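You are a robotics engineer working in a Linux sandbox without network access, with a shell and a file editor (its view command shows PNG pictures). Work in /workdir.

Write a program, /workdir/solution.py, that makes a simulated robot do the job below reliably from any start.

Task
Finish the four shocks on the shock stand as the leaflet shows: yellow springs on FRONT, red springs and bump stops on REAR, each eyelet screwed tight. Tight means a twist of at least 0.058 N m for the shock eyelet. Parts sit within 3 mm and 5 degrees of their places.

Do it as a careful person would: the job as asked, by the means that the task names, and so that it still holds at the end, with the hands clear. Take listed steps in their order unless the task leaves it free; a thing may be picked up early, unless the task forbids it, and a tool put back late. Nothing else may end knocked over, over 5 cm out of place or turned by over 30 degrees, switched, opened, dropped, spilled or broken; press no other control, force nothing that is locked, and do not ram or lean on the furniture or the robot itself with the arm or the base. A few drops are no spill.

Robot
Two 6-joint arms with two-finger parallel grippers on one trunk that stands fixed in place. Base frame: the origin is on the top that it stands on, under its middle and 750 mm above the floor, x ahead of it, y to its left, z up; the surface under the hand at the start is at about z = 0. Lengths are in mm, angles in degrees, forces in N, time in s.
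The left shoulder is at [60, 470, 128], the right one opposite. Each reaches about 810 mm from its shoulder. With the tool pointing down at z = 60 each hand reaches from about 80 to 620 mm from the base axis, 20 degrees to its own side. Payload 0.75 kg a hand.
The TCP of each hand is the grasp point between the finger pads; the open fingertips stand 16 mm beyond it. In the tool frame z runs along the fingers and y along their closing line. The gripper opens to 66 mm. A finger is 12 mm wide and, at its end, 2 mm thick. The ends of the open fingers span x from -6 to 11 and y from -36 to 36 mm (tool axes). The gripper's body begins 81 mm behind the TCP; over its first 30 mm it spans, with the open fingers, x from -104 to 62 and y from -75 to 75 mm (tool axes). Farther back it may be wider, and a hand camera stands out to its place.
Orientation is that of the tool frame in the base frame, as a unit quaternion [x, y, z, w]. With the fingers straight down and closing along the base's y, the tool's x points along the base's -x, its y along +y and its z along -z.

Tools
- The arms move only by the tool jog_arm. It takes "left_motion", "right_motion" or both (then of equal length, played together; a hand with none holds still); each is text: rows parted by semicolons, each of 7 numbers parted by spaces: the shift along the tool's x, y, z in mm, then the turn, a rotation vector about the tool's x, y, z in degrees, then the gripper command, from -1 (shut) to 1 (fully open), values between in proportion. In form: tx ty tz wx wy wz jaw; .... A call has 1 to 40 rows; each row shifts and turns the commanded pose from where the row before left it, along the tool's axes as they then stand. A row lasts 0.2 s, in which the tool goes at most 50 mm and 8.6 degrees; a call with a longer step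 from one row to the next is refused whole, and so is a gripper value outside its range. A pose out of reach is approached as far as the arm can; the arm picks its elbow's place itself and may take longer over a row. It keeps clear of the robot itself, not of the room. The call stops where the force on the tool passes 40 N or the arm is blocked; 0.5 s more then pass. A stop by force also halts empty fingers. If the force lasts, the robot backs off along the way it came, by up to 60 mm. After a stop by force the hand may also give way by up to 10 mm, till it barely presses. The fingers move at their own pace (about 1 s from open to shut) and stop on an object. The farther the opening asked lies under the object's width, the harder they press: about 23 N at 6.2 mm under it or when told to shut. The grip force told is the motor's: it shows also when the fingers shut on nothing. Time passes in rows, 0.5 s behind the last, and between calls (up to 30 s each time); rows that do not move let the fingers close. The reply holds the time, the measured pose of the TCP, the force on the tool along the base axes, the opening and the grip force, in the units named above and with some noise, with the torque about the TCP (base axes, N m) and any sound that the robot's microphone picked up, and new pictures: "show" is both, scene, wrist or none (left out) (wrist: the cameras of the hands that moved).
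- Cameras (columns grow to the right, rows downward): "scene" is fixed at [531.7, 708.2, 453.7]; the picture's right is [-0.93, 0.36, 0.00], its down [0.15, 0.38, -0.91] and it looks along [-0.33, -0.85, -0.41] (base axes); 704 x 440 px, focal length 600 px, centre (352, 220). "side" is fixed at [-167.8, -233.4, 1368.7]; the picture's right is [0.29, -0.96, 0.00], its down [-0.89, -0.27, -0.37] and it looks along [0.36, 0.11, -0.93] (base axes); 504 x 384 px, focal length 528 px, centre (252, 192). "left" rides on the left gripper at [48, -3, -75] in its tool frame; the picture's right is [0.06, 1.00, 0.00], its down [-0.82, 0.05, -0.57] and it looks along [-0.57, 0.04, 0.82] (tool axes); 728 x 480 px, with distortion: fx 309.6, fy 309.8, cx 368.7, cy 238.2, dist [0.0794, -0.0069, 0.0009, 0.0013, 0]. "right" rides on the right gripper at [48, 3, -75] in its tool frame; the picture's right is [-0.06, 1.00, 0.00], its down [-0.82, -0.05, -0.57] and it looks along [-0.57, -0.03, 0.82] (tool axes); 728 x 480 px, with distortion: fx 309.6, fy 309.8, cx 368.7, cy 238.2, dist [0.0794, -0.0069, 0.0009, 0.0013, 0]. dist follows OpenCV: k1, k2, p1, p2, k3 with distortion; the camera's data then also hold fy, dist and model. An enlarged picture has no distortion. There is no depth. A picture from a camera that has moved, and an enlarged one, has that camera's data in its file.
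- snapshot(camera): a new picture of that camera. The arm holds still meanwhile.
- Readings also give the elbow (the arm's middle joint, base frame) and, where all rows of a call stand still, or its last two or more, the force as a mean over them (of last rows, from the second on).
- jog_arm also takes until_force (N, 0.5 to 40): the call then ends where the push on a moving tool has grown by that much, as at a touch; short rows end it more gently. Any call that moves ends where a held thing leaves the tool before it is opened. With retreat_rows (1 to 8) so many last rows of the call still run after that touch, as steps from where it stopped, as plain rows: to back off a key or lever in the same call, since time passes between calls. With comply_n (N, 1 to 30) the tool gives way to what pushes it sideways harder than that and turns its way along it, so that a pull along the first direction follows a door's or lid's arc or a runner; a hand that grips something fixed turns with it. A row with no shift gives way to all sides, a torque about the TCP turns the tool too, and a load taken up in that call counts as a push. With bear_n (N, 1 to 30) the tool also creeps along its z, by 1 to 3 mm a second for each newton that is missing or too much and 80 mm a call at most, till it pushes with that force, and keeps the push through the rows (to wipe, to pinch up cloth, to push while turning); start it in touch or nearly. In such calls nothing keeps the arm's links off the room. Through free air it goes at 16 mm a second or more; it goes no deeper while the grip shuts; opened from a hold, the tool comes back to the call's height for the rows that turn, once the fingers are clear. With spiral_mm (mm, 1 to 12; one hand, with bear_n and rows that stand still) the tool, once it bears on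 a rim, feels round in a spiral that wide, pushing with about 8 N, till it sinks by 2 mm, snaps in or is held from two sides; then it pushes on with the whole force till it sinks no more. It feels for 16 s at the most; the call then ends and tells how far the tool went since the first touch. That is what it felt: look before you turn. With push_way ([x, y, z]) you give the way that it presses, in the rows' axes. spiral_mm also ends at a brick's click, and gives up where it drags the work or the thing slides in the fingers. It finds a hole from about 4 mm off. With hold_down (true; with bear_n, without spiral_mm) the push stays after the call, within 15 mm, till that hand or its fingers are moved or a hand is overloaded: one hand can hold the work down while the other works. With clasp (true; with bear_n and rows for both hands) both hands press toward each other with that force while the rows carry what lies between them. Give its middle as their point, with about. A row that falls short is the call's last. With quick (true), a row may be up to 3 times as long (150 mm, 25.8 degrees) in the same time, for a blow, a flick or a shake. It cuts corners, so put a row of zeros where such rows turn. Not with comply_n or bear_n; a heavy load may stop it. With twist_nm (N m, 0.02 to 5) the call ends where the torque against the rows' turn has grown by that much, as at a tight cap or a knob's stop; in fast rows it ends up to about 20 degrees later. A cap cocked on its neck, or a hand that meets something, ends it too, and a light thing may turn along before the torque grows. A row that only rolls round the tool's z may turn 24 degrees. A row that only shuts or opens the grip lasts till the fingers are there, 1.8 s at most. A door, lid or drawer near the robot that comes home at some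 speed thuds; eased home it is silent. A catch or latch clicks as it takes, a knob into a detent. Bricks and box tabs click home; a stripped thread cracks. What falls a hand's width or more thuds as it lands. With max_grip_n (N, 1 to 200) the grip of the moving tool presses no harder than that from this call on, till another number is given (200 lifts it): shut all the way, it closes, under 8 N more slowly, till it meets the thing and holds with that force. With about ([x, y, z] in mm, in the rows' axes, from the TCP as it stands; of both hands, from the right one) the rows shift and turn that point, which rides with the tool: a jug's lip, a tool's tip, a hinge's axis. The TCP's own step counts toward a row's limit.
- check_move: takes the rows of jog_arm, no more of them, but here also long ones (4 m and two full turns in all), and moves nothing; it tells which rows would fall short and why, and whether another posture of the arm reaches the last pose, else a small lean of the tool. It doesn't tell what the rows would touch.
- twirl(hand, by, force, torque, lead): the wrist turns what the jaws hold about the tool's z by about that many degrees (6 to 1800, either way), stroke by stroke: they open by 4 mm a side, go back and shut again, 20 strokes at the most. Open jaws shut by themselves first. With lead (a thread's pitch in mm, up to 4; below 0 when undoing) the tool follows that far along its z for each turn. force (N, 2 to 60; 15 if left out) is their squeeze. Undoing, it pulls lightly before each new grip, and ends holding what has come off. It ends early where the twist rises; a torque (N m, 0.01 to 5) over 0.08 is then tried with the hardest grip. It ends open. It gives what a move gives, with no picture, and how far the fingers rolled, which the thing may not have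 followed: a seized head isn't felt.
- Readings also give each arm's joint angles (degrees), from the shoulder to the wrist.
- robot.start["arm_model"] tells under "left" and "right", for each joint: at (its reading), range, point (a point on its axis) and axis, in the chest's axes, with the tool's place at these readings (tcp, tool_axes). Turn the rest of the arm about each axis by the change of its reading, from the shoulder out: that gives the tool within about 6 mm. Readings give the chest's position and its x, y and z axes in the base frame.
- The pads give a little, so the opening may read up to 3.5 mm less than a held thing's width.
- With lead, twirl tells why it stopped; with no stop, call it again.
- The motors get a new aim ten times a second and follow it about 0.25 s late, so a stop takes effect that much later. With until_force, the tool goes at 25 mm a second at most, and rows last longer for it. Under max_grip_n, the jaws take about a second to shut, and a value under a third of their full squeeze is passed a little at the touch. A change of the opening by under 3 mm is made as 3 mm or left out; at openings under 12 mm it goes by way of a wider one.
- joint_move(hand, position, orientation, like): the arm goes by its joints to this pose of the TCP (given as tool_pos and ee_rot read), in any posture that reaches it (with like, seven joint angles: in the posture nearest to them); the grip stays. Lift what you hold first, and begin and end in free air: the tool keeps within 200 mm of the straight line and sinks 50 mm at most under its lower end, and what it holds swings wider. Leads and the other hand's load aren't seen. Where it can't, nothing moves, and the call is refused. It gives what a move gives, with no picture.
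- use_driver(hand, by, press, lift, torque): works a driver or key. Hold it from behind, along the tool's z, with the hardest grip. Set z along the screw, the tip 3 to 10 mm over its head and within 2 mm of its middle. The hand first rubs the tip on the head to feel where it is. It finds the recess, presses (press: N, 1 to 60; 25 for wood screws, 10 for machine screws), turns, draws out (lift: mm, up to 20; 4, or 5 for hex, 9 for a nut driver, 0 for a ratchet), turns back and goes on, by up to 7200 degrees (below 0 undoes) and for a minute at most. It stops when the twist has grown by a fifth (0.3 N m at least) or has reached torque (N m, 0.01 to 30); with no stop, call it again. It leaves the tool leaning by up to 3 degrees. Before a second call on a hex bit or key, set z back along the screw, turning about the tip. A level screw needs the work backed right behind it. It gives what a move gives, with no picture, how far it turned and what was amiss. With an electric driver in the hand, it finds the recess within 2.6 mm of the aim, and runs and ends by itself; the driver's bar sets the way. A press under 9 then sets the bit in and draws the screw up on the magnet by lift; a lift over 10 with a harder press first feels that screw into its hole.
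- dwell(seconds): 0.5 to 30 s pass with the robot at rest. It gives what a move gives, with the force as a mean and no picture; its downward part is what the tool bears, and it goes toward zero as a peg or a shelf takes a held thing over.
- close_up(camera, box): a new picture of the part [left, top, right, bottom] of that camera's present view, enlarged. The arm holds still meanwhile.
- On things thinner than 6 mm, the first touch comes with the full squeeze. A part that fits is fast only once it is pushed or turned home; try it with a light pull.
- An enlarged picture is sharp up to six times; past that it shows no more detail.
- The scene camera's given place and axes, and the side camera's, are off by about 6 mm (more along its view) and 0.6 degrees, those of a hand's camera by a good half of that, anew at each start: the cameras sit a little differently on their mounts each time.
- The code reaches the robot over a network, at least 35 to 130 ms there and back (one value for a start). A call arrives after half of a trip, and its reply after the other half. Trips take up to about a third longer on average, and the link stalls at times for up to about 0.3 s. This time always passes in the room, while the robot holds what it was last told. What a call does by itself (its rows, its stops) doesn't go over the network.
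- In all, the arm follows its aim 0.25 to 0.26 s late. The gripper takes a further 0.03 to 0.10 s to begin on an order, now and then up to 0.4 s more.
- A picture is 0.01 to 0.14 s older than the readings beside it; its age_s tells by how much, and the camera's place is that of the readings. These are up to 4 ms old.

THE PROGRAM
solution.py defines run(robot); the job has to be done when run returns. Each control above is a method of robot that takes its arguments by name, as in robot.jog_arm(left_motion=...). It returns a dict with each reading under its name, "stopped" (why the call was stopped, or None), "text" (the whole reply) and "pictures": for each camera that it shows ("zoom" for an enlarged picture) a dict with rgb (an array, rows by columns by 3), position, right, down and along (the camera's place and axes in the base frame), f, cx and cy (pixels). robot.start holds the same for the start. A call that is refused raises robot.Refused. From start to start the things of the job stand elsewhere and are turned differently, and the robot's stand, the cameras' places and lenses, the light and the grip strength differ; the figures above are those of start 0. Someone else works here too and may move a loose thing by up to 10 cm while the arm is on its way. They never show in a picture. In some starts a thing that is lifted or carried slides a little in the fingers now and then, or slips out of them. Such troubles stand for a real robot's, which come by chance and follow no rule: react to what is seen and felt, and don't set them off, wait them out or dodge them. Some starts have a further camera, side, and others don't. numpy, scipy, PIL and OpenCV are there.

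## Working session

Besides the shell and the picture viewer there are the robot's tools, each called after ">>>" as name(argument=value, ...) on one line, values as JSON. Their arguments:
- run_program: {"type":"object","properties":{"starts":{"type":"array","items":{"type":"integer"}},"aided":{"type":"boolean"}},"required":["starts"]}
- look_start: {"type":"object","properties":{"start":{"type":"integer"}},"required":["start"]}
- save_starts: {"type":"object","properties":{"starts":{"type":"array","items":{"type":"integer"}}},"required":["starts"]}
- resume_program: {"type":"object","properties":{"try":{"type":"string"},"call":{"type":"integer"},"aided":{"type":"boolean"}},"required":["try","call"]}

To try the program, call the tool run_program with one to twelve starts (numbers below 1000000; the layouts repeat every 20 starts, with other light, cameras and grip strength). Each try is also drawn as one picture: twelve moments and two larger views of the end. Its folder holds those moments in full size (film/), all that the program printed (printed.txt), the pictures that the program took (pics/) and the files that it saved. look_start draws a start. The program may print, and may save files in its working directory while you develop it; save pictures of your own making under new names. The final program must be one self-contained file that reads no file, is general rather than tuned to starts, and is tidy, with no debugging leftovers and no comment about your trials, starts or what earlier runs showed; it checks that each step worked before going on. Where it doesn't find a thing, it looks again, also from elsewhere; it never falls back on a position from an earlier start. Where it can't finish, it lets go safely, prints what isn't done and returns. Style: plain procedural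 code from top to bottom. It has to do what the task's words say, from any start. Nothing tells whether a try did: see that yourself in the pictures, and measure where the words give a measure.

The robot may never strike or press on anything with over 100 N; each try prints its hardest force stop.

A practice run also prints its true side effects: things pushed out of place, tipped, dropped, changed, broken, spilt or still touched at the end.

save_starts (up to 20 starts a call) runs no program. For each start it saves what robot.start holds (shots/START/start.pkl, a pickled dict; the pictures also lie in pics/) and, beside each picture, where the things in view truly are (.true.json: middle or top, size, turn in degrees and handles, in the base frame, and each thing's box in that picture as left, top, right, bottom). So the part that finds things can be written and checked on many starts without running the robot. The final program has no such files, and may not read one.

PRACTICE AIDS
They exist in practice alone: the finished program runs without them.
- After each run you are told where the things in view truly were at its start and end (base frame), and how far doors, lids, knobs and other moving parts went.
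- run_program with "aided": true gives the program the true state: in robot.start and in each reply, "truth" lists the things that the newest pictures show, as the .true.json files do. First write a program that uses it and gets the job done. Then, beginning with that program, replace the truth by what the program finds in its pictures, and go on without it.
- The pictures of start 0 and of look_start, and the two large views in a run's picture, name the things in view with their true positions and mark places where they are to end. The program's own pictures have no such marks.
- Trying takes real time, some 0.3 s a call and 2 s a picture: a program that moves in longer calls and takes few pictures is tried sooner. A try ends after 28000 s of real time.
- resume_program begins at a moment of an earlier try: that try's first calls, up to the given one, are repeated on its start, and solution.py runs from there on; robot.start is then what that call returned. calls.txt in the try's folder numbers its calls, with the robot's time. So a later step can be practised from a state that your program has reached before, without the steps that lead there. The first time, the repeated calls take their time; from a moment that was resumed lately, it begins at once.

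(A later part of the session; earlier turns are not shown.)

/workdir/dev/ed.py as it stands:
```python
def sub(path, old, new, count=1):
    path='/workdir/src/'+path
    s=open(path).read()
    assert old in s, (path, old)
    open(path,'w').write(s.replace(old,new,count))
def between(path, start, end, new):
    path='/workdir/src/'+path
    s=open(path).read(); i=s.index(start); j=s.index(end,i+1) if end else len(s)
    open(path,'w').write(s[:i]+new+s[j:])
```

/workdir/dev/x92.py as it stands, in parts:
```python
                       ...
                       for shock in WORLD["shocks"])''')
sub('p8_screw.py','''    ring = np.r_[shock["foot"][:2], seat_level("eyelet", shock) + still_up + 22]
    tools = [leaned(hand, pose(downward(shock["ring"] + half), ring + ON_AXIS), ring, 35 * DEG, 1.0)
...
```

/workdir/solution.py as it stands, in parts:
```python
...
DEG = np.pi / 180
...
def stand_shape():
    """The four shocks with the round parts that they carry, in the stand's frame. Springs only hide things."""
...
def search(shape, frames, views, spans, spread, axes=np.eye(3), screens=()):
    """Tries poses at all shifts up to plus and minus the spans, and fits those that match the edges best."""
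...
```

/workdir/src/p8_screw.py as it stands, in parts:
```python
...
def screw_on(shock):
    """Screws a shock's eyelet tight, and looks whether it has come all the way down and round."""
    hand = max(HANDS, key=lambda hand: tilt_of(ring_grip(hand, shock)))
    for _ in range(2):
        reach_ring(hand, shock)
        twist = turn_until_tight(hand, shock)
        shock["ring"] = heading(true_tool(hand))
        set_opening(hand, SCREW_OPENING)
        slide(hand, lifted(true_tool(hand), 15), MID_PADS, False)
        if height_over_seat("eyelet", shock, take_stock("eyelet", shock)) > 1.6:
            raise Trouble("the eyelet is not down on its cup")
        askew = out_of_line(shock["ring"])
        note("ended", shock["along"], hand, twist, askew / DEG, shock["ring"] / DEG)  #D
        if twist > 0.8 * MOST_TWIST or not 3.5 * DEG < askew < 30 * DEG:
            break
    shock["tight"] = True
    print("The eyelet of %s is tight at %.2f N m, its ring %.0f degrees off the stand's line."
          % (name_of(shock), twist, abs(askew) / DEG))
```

```bash
cd /workdir/runs/054_start1014 && grep -v "twists\|examine\|nudge" log.txt | cut -c1-140 | head -130
```

```text
 734  733 {'kind': 'eyelet', 'pose': array([[-0.98,  0.00, -0.18,  4.82],
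       [ 0.00,  1.00,  0.00, -0.00],
       [ 0.18, -0.00, -0.98, 17.08],
       [ 0.00,  0.00,  0.00,  1.00]]), 'width': 7.0} 2
 741  743 stand [-4.59 -2.87  0.01] [ 0.02 -0.01 -0.64] -117.13 0.11
 784  826 stand [-3.68  1.21 -0.00] [-0.01 -0.00 -2.43] -85.48 0.14
 784  853 stand [-2.23 -1.34  3.94] [-1.85  0.16 -2.24] 223.93 0.36
 791  873 stand [-0.04 -0.12 -0.06] [-1.85  0.19 -2.36] 175.27 0.33
 792  875 hover [ 1.16  0.26 -1.60]
 793  876 hover [ 0.16  0.08 -3.09]
 794  877 hover [-0.18 -0.05  0.10]
 795  879 sink [ 0.11  0.63  3.31] 5 [-1.60  2.90  4.70] 5.80
 803  889 == checkpoint screw-28
 810  897 stand [ 0.13  0.20  0.02] [-1.81  0.24 -2.31] 136.48 0.31
 810  898 ring right 140.70 5.36 [ 60.36 -40.32  29.26  -3.53  94.22 -82.34]
 811  899 hover [-1.76  0.85 -4.41]
 812  900 hover [ 1.98  0.89  1.73]
 813  901 hover [ 0.42  1.13 -1.05]
 814  901 sink [ 0.74  2.67 -0.19] 5 [ 1.60  3.30  2.50] 25.60
 815  902 settle 1 [ 0.64  1.92  3.21]
 816  902 hover [ 0.69  1.01 -6.67]
 817  903 hover [ 0.23  0.57  1.85]
 818  903 sink [-0.05  0.96  1.35] 5 [-5.10 -7.70 -3.50] 25.60
 820  904 settle 1 [ 0.17  1.35  1.85]
 830  915 screw 54.00 -28.91 6.10 -0.02 0.00 [ 2.13  0.59  1.48] 2.26
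 831  919 screw 177.59 94.54 6.10 0.04 0.00 [ 3.05 -0.47  1.52] 58.81
 833  925 screw 357.59 94.76 6.40 0.09 0.00 [ 2.43 -0.43 -1.30] 60.93
 835  932 screw 537.59 94.64 6.10 0.09 0.00 [ 2.42 -0.04 -0.22] 58.78
 838  934 settle 1.00 [ 1.39 -0.48  0.71]
 839  939 screw 717.59 94.82 5.80 0.06 0.00 [ 1.83  0.10  2.35] 58.65
 841  945 screw 897.59 94.51 6.10 0.05 0.00 [ 3.12 -0.71  2.04] 58.80
 846  947 settle 1.00 [ 2.75  0.25  0.93]
 847  951 screw 1077.59 94.67 5.80 0.07 0.00 [ 1.61  0.30  2.83] 58.80
 849  957 screw 1257.59 94.62 6.10 0.08 0.00 [ 2.75 -0.11  1.56] 58.79
 854  961 settle 1.00 [ 2.55  2.07 -1.50]
 855  965 screw 1437.59 94.41 6.40 0.11 0.00 [ 2.40 -0.01 -1.43] 61.28
 860  972 screw 1455.59 -67.21 6.10 0.09 0.03 [ 1.28  0.48  0.91] 40.66
 864  979 screw 1473.59 -49.21 6.10 0.11 0.06 [ 1.92  0.64  0.77] 22.59
 868  985 screw 1491.59 -31.41 6.10 0.13 0.13 [ 0.14  0.85  1.02] 4.91
 872  991 screw 1496.50 -26.48 6.10 0.17 0.12 [ 0.56  0.85  0.91] -0.04
 872  991 tight 1496.50 6.10 [ 0.06  0.06  0.04  0.09  0.09  0.06  0.05  0.07  0.08  0.11] 0.12 -0.04 0.00
 877  996 ended -28.00 right 0.12 4.79 92.48
 881  999 stand [ 0.61  0.57 -0.06] [-1.79  0.21 -2.15] 135.04 0.33
 881 1000 ring right 88.04 5.39 [ 60.29 -40.15  29.54  -3.48  93.80 -29.65]
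 882 1001 hover [-0.23  0.96 -3.43]
 883 1001 hover [ 0.36  1.55 -0.48]
 884 1002 hover [ 1.36  1.06  0.13]
 885 1003 hover [-0.57 -0.24 -3.81]
 886 1004 hover [-0.23  0.24 -1.44]
 887 1004 sink [-0.84  0.06  2.63] 5 [-3.90 -4.10 -1.30] 25.90
 889 1005 settle 1 [-0.96 -0.87  2.23]
 895 1009 screw 1496.50 -29.74 6.10 -0.01 0.00 [-0.42 -0.20  1.52] 3.16
 899 1015 screw 1499.66 -26.95 6.10 0.09 0.09 [-0.35 -0.15  1.55] 0.32
 903 1021 screw 1505.62 -21.15 6.10 0.19 0.18 [-0.29  0.01  1.54] -5.46
 903 1021 tight 1505.62 6.10 [ 0.06  0.06] 0.18 -5.46 0.00
 908 1025 ended -28.00 right 0.18 -5.28 82.57
 916 1034 grip left 2.08 -89.99 0.00 False
 920 1038 hover [ 1.13 -0.49  1.57]
 921 1039 hover [ 0.69 -0.59  1.27]
 929 1050 stand [ 0.64 -0.44 -0.01] [-1.73  0.30 -1.96] 108.94 0.27
 930 1051 hover [ 1.08 -0.46 -0.34]
 931 1052 hover [ 0.01 -0.03 -0.32]
 931 1052 !! LOW
 932 1054 hover [-1.99 -0.87 -4.90]
 933 1057 hover [ 0.48  0.31 -7.90]
 934 1059 sink [ 0.37  0.88  3.60] 5 [-1.90  1.80  9.00] 5.80
 942 1068 == checkpoint screw28
 946 1072 stand [-0.16  0.34 -0.02] [-1.68  0.38 -1.89] 117.55 0.28
 946 1072 ring left 142.95 1.73 [-54.57 -48.79  46.74  -1.35  90.81 -15.10]
 947 1073 hover [ 0.99 -0.11 -3.96]
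 948 1074 hover [-0.85 -0.11 -1.47]
 949 1075 sink [-1.31  0.61  1.03] 5 [-2.90  3.70  0.00] 25.90
 950 1075 settle 1 [-0.45 -0.68  1.23]
 960 1086 screw 54.00 38.48 5.80 0.07 0.00 [ 0.35  1.76  1.48] 4.20
 961 1089 screw 110.35 94.59 5.80 0.03 0.00 [ 1.30  1.23  1.30] -51.87
 963 1094 screw 290.35 94.60 5.80 0.07 0.00 [ 0.19  0.41  1.57] -51.97
 965 1100 screw 470.35 94.43 5.80 0.05 0.00 [ 0.35  0.74  2.05] -51.76
 968 1102 settle 1.00 [-0.49  1.09  0.35]
 969 1106 screw 650.35 94.59 5.80 0.07 0.00 [-0.02  1.09  0.72] -51.98
 971 1112 screw 830.35 94.45 5.80 0.01 0.00 [ 1.13  2.24  2.20] -51.76
 973 1120 screw 1010.35 94.68 5.80 0.08 0.00 [ 0.35  1.40  2.58] -51.98
 980 1124 settle 1.00 [ 0.20  1.22 -2.72]
 981 1130 screw 1190.35 94.29 5.80 0.03 0.00 [ 0.39  1.59 -2.65] -51.62
 987 1133 settle -1.00 [ 0.43 -0.55 -1.15]
 988 1138 screw 1370.35 94.28 5.80 0.04 0.00 [ 1.54  1.65 -1.17] -51.51
 990 1144 screw 1440.00 -16.03 5.80 0.07 0.00 [ 0.16  0.88 -0.76] 58.81
 994 1150 screw 1458.00 2.16 5.80 0.07 0.05 [ 0.10  1.02 -0.75] 40.60
 998 1158 screw 1472.49 16.62 5.80 0.07 0.04 [-0.06  1.15 -0.73] 26.11
1002 1166 screw 1490.49 34.76 5.80 0.20 0.15 [-0.16  1.25 -0.73] 7.94
1006 1172 screw 1498.42 42.49 5.80 0.11 0.13 [-0.14  1.32 -0.73] 0.22
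1006 1172 tight 1498.42 5.80 [ 0.05  0.05  0.03  0.07  0.05  0.07  0.01  0.08  0.03  0.04  0.07] 0.13 0.22 0.00
1011 1177 ended 28.00 left 0.13 0.65 88.77
1017 1186 grip left 1.77 -89.08 0.00 False
1021 1192 hover [ 0.71  0.09  2.44]
1029 1203 stand [-0.50  0.91 -0.05] [-1.69  0.42 -2.15] 40.23 0.23
1030 1205 hover [ 1.09  0.94  0.70]
1031 1206 hover [ 0.71  1.69 -1.07]
1032 1208 hover [ 0.04 -0.40 -1.17]
1032 1208 !! LOW
1033 1210 hover [ 0.20 -0.65 -6.95]
1034 1212 sink [-0.08  0.98  3.10] 5 [-5.60  6.70  8.00] 5.80
1042 1223 == checkpoint screw84
1046 1229 stand [ 0.14 -0.07 -0.05] [-1.67  0.47 -1.99] 67.51 0.26
1046 1230 ring left 143.52 1.73 [-50.27 -58.76  63.10  -1.49  84.63 -11.28]
1047 1231 hover [ 0.82  0.18  0.96]
1048 1232 sink [ 2.03 -1.13  2.06] 5 [ 0.40 -1.60  1.90] 25.90
1050 1233 settle 1 [ 1.30  0.10 -2.94]
1051 1233 hover [-0.53  0.73 -1.14]
1052 1234 sink [-0.39  1.14 -0.04] 5 [-1.90  2.30  0.20] 25.90
1053 1234 settle 1 [ 0.13  0.81 -0.04]
1063 1249 screw 54.00 42.26 5.80 -0.01 0.00 [ 0.16  0.20 -1.36] 4.89
1064 1251 screw 106.41 94.55 5.80 0.05 0.00 [ 0.15  0.24 -1.25] -47.43
1066 1257 screw 286.41 94.53 5.80 0.06 0.00 [ 1.13  0.88 -1.58] -47.43
1068 1263 screw 466.41 94.47 5.80 0.05 0.00 [ 0.49  0.55 -1.31] -47.32
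1070 1271 screw 646.41 94.40 5.80 0.04 0.00 [-0.11  0.46 -0.73] -47.32
1072 1278 screw 826.41 94.59 5.80 0.05 0.00 [ 0.62  1.28 -0.45] -47.43
1074 1285 screw 1006.41 94.39 5.80 0.06 0.00 [-0.10  0.38  0.62] -47.32
1076 1292 screw 1186.41 94.59 5.80 0.05 0.00 [ 1.25  1.64  1.09] -47.43
1078 1299 screw 1366.41 94.48 5.80 0.08 0.00 [ 0.92  1.34  1.27] -47.32
1080 1304 screw 1440.00 -12.05 5.80 0.07 0.00 [ 0.13  0.70  1.56] 59.20
1084 1311 screw 1458.00 5.94 5.80 0.08 0.03 [ 0.13  0.80  1.59] 41.19
1088 1316 screw 1476.00 23.78 5.80 0.06 0.07 [-0.02  0.96  1.62] 23.42
1092 1323 screw 1494.00 41.85 5.80 0.17 0.15 [-0.02  1.12  1.52] 5.30
1096 1329 screw 1499.30 47.11 5.80 0.15 0.14 [-0.00  1.12  1.52] 0.03
1096 1329 tight 1499.30 5.80 [ 0.04  0.04  0.05  0.06  0.05  0.04  0.05  0.06  0.05  0.08  0.07] 0.14 0.03 0.00
1101 1335 ended 84.00 left 0.14 -0.07 87.95
```

View /workdir/runs/054_start1014/film.png

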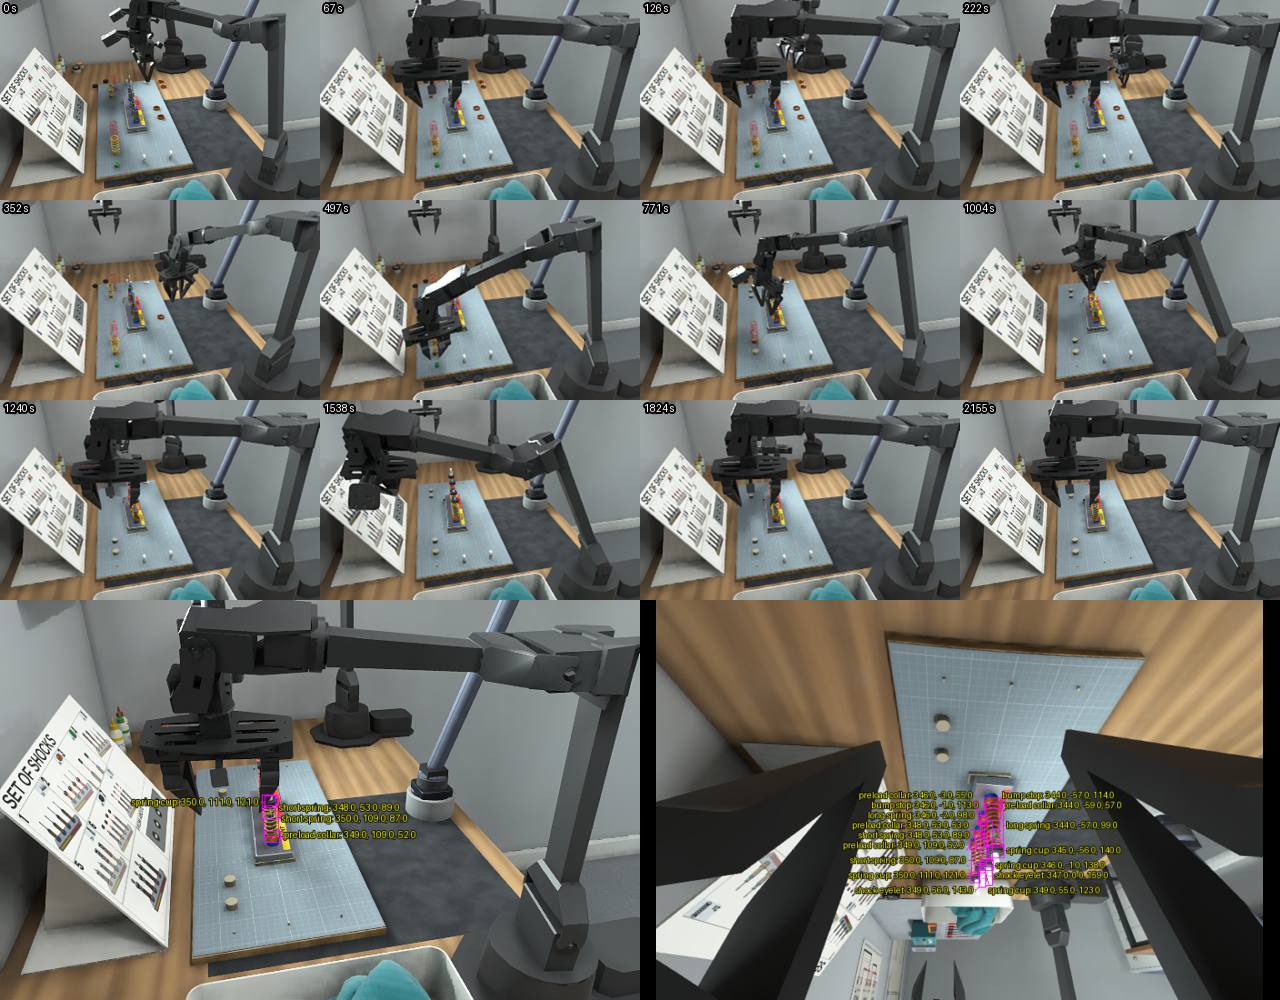

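```bash
cd /workdir && for r in runs/053_start10*; do echo -n "${r##*start}: "; grep " ended \| tight \| ring " $r/log.txt | awk '$3=="ring"{printf "(ring %.0f) ",$5} $3=="tight"{printf "tool %s pried %s ", $(NF-1), $NF} $3=="ended"{printf "pic %s tw %s | ", $7,$6}'; echo; done
```

```text
1012: (ring 147) tool -0.24 pried 0.00 pic 1.06 tw 0.19 | (ring 147) tool 0.07 pried 0.00 pic 1.54 tw 0.19 | (ring 146) tool 0.06 pried 0.00 pic -0.30 tw 0.17 | (ring 146) tool 0.16 pried 0.00 pic -0.55 tw 0.18 | 
1013: (ring -31) tool -0.02 pried 0.20 pic -0.51 tw 0.19 | (ring 148) tool 0.34 pried 0.00 pic -0.59 tw 0.15 | (ring 146) tool 0.32 pried 0.20 pic -3.76 tw 0.15 | (ring 146) tool -0.10 pried 0.20 pic -2.16 tw 0.18 | 
1014: (ring 145) tool 0.03 pried 0.00 pic 0.41 tw 0.15 | 
1015: (ring 147) tool 0.22 pried 0.00 pic -1.66 tw 0.23 | (ring 147) tool 0.45 pried 0.00 pic 0.78 tw 0.16 | (ring 144) tool -0.04 pried 0.00 pic -2.26 tw 0.16 | (ring 146) tool 0.18 pried 0.00 pic -0.10 tw 0.18 | 
1016: (ring 146) tool -0.09 pried 0.00 pic 0.23 tw 0.20 | (ring 147) tool 0.18 pried 0.00 pic 1.17 tw 0.20 | (ring 146) tool 0.27 pried 0.00 pic -1.09 tw 0.16 | (ring 145) tool 0.24 pried 0.00 pic -0.37 tw 0.18 | 
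1017: (ring 145) tool -0.23 pried 0.00 pic -3.00 tw 0.16 | (ring 145) tool 0.42 pried 0 pic -0.50 tw 0.17 | (ring 145) tool 0.11 pried 0.20 pic -2.40 tw 0.16 | (ring 148) tool 0.19 pried 0.20 pic -1.41 tw 0.15 | 
1018: (ring 146) tool 0.04 pried 0.10 pic 0.27 tw 0.16 | (ring 147) tool 0.56 pried 0.00 pic 0.45 tw 0.18 | (ring 147) tool -0.15 pried 0.30 pic -2.46 tw 0.16 | (ring 144) tool -0.13 pried 0.30 pic -0.60 tw 0.15 | 
1019: (ring 144) tool 0.23 pried 0.40 pic -1.21 tw 0.23 | (ring 144) tool 0.10 pried 0.00 pic -1.51 tw 0.15 | (ring 146) tool -0.16 pried 0.40 pic -0.48 tw 0.21 | (ring 146) tool 0.14 pried 0.00 pic -0.13 tw 0.18 | 
1020: (ring 147) tool 1.98 pried 1.40 pic 1.73 tw 0.19 | (ring 146) tool 1.36 pried 0.20 pic 3.56 tw 0.17 | (ring 91) tool 0.31 pried 0.30 pic 1.86 tw 0.15 | (ring 147) tool 2.04 pried 1.40 pic -1.26 tw 0.15 | (ring 147) tool 1.23 pried 0.50 pic 0.45 tw 0.16 | 
1021: (ring 147) tool 0.17 pried 0.30 pic -0.89 tw 0.17 | (ring 147) tool 0.06 pried 0.30 pic -2.77 tw 0.22 | (ring 146) tool -0.27 pried 0.30 pic -3.83 tw 0.15 | (ring 146) tool 0.23 pried 0.30 pic -0.47 tw 0.19 | 
1022: (ring 145) tool -0.19 pried 0.20 pic -0.71 tw 0.18 | (ring 146) tool -0.18 pried 0.20 pic -4.05 tw 0.18 | (ring 147) tool -0.29 pried 0.00 pic -0.39 tw 0.16 | (ring -30) tool 1.45 pried 0.20 pic -0.23 tw 0.17 | 
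1023: (ring 146) tool -0.11 pried 0.20 pic -1.52 tw 0.17 | (ring 147) tool 0.00 pried 0.00 pic -3.35 tw 0.16 | (ring 145) tool 0.07 pried 0.10 pic -2.76 tw 0.12 | (ring 146) tool -0.05 pried 0.10 pic -1.79 tw 0.17 | 
```

```bash
cd /workdir/dev && python3 - <<'EOF'
from ed import *
sub('p8_screw.py','not 3.5 * DEG < askew < 30 * DEG','not 6 * DEG < askew < 30 * DEG')
EOF
cd .. && python3 dev/lint.py && python3 build.py final && python3 -m py_compile solution.py && grep -n "#D\|note(\|keep(\|dump(\|checkpoint\|traceback\|open(" solution.py; sed 's/ON_AXIS/MID_PADS/g' v/good_050.py | diff - solution.py | grep '^[<>]' | cut -c1-135 | sed -n '1,135p'
```

```text
unused top ['run']
2254 lines
< def hover(hand, goal, tip, tolerance, passes=8):
> def hover(hand, goal, tip, tolerance, passes=8, caught=np.inf):
>     A tip that has dropped so far below the pose that it is caught there is not pulled up again.
<         if np.hypot(*offset[:2]) < tolerance * (1 + 0.12 * count) and -2.5 < offset[2] < 4:
>         aside = np.hypot(*offset[:2])
>         if aside < tolerance * (1 + 0.12 * count) and -2.5 < offset[2] < 4 or aside < 3 and offset[2] < -caught:
<             rows += [[*shock["foot"][:2], radius, top] for radius, top in shock_outline(shock)]
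>             rows += [np.insert(on_axis(shock, top), 2, radius) for radius, top in shock_outline(shock)]
> def on_axis(shock, level):
>     """The point at a level on a shock's axis. Levels are the heights that things have while the stand is flat."""
>     return apply(WORLD["stand frame"], [0, shock["along"], level - STAND_Z])
> 
> 
> def axis_pose(shock, level):
>     return pose(align(Z, WORLD["stand frame"][:3, 2]), on_axis(shock, level))
> 
> 
> def level_of(place):
>     return apply(inverse(WORLD["stand frame"]), place)[2] + STAND_Z
> 
> 
> def lean_of(frame):
>     """The angle between a pose's z and the shocks' axes."""
>     return tilt_of(inverse(WORLD["stand frame"]) @ frame)
> 
> 
<     return np.linalg.norm(place[:2] - shock["foot"][:2])
>     return np.linalg.norm(place - on_axis(shock, level_of(place)))
> LEAST_STAND_SHARE = 0.16
> GOOD_STAND_SHARE = 0.28
> PERCHES = [pose(rot(np.array([pitch, roll, 0]) * DEG), Z * rise)
>            for pitch, roll, rise in product((-2, 0, 2), (-6, -3, 0, 3, 6), (2, 4.5, 7))]
>     if tilt_of(frame) < 0.7 * DEG and abs(frame[2, 3] - STAND_Z) < 1.5:
>         frame = pose(rot(Z * heading(frame)), [*frame[:2, 3], STAND_Z])
<         shock["foot"] = apply(frame, Y * shock["along"])
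>         shock["foot"] = on_axis(shock, STAND_Z)
> 
> def stand_fit(views, reach, perches, slack, screens=()):
>     """The best fit of the shocks' edges near the stand's pose, with so much slack in its height and tilt."""
>     turns = np.linspace(-1, 1, 2 * int(reach / 6) + 3)[1:-1] * reach / 3 * DEG
>     frames = [WORLD["stand frame"] @ pose(rot(Z * turn), [0, 0, 0]) @ perch for turn in turns for perch in perches]
>     spread = [3, 3, slack, slack, slack, 0.7 + slack / 2]
>     fit = search(stand_shape(), frames, views, [X * reach, Y * reach], spread, screens=screens)
>     return fit
< def fit_stand(views, reach, screens=()):
> 
> def fit_stand(views, screens=()):
<     frames = [WORLD["stand frame"] @ pose(rot(Z * turn), [0, 0, 0])
<               for turn in np.linspace(-1, 1, 2 * int(reach / 6) + 3)[1:-1] * reach / 3 * DEG]
<     frame, _, share = search(stand_shape(), frames, views, [X * reach, Y * reach], [3, 3, 0.1, 0.1, 0.1, 0.7],
<                              screens=screens)
<     if share > 0.13:
<         place_stand(pose(rot(Z * heading(frame)), [*frame[:2, 3], STAND_Z]))
<     return share > 0.13
>     frame, _, share = stand_fit(views, 5, [np.eye(4)], 0.1, screens)
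>     if share > LEAST_STAND_SHARE:
>         place_stand(frame)
>     return share > LEAST_STAND_SHARE
<     """Finds the stand by its labels and looks closely at both of its ends."""
>     """Finds the stand by its labels, and looks closely whether it sits flat or rides on the stops at its corners."""
<     if not fit_stand(close, 15):
>     frame, _, share = stand_fit(close, 15, [np.eye(4)], 0.1)
>     if share < GOOD_STAND_SHARE:
>         perched = stand_fit(close, 15, PERCHES, 2.0)
>         if perched[2] > share + 0.04:
>             frame, _, share = perched
>     if share < LEAST_STAND_SHARE:
>     place_stand(frame)
< RING_LEAD = 46 * DEG
> RING_LEAD = 56 * DEG  # how far an eyelet turns beyond the whole turns of its thread until it is well tight
<     place = np.r_[shock["foot"][:2], level]
<     return leaned(hand, placing(held, yaw, 0.0, place), place, STEADY_BEND, 1.5)
>     tool = axis_pose(shock, level) @ placing(held, yaw, 0.0, np.zeros(3))
>     return leaned(hand, tool, on_axis(shock, level), STEADY_BEND, 1.5)
<         lean = tilt_of(on_shock(hand, held, shock, yaw, tip_level(shock) + 8) @ held["pose"])
>         lean = lean_of(on_shock(hand, held, shock, yaw, tip_level(shock) + 8) @ held["pose"])
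> OVER_TIP = 5.0
<     tops = [tip_level(shock) for shock in WORLD["shocks"] if distance_from(shock, centre) < 10]
>     tops = [on_axis(shock, tip_level(shock))[2] for shock in WORLD["shocks"] if distance_from(shock, centre) < 10]
<     kind, tip, entry, above = held["kind"], underside(held), entry_level(held["kind"], shock), tip_level(shock) + 4
<     on_body = entry < tip_level(shock)
<     if not hover(hand, at(above), tip, 1.5 if on_body else 0.8):
>     kind, tip, entry = held["kind"], underside(held), entry_level(held["kind"], shock)
>     on_body, above = entry < tip_level(shock), tip_level(shock) + OVER_TIP
>     if not hover(hand, at(above), tip, 1.5 if on_body else 0.8, caught=above - entry + 1.5):
<             check_held(hand, look_twice(hand, np.r_[shock["foot"][:2], entry], 90))
<             depth = entry - apply(true_tool(hand), underside(held))[2]
>             check_held(hand, look_twice(hand, on_axis(shock, entry), 90))
>             depth = entry - level_of(apply(true_tool(hand), underside(held)))
<     kind, above = held["kind"], tip_level(shock) + 4
>     kind, above = held["kind"], tip_level(shock) + OVER_TIP
<         views = look_twice(hand, np.r_[shock["foot"][:2], above + SHAPES[kind]["height"] / 2 - 12], 110)
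>         views = look_twice(hand, on_axis(shock, above + SHAPES[kind]["height"] / 2 - 12), 110)
<         if not fit_stand(views, 5, [(SHAPES[kind], true_tool(hand) @ held["pose"])]):
>         if not fit_stand(views, [(SHAPES[kind], true_tool(hand) @ held["pose"])]):
<     frames = [pose(rot(tilt) @ rot(Z * spin * DEG), [*shock["foot"][:2], level + shape["height"] / 2])
>     frames = [axis_pose(shock, level + shape["height"] / 2) @ pose(rot(tilt) @ rot(Z * spin * DEG), [0, 0, 0])
<     return frame[2, 3] - SHAPES[kind]["height"] / 2 - seat_level(kind, shock)
>     return level_of(frame[:3, 3]) - SHAPES[kind]["height"] / 2 - seat_level(kind, shock)
<     return tilt_of(frame) < 6 * DEG and -slack - 1 < height_over_seat(kind, shock, frame) < slack
>     return lean_of(frame) < 6 * DEG and -slack - 1 < height_over_seat(kind, shock, frame) < slack
<     middle = np.r_[shock["foot"][:2], (seat + entry + SHAPES[kind]["height"]) / 2]
>     middle = on_axis(shock, (seat + entry + SHAPES[kind]["height"]) / 2)
<         threaded = any(distance_from(shock, place) < 9 and place[2] < tip_level(shock) for shock in WORLD["shocks"])
>         threaded = any(distance_from(shock, place) < 9 and level_of(place) < tip_level(shock)
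>                        for shock in WORLD["shocks"])
< TWIST_PER_ANGLE = 0.0035 / DEG
< PAD_WINDUP = 3.5 * DEG
< SCREW_GRIP = 18
> MOST_TWIST = 0.24
> TWIST_PER_ANGLE = 0.005 / DEG
> PAD_WINDUP = 3.0 * DEG
> LAG_PER_GAP = 7.5 * DEG
> MOST_PRIED = 1.3
> BACK_TURN = 16 * DEG
> FIRST_TURN = 54 * DEG
> LIGHT_PUSH = LIFT * 0.85 * DEG
<     jog(hand, [np.zeros(6)] + [np.r_[np.zeros(5), turn / DEG / count]] * count, max_grip_n=SCREW_GRIP)
>     jog(hand, [np.zeros(6)] + [np.r_[np.zeros(5), turn / DEG / count]] * count, max_grip_n=200)
<     ring = np.r_[shock["foot"][:2], seat_level("eyelet", shock) + still_up + 22]
<     tools = [leaned(hand, pose(downward(shock["ring"] + half), ring + MID_PADS), ring, 35 * DEG, 1.0)
>     ring = axis_pose(shock, seat_level("eyelet", shock) + still_up + 22)
>     tools = [leaned(hand, ring @ pose(downward(shock["ring"] + half), MID_PADS), ring[:3, 3], 35 * DEG, 1.0)
<     views = look_twice(hand, np.r_[shock["foot"][:2], seat], 110)
<     if not fit_stand(views, 5):
>     views = look_twice(hand, on_axis(shock, seat), 110)
>     if not fit_stand(views):
> def out_of_line(ring):
>     """How far a ring with this heading still has to be turned until it is in line with the stand."""
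>     return wrap(ring - heading(WORLD["stand frame"]) - np.pi / 2, np.pi)
> 
> 
> def start_thread(hand, shock):
>     """Turns the eyelet back a little, and then forward under a light push, so that its thread takes at once."""
>     roll(hand, 0.0, -BACK_TURN)
```

```bash
cd /workdir/dev && python3 - <<'EOF'
from ed import *
between('p5_survey.py','    fit = search(stand_shape()','def fit_stand','''    return search(stand_shape(), frames, views, [X * reach, Y * reach], spread, screens=screens)


''')
EOF
cd .. && python3 dev/lint.py && python3 build.py final && python3 -m py_compile solution.py && cp solution.py v/cand_055.py && rm -rf v/src_055 && cp -r src v/src_055
```

```text
unused top ['run']
2253 lines
```

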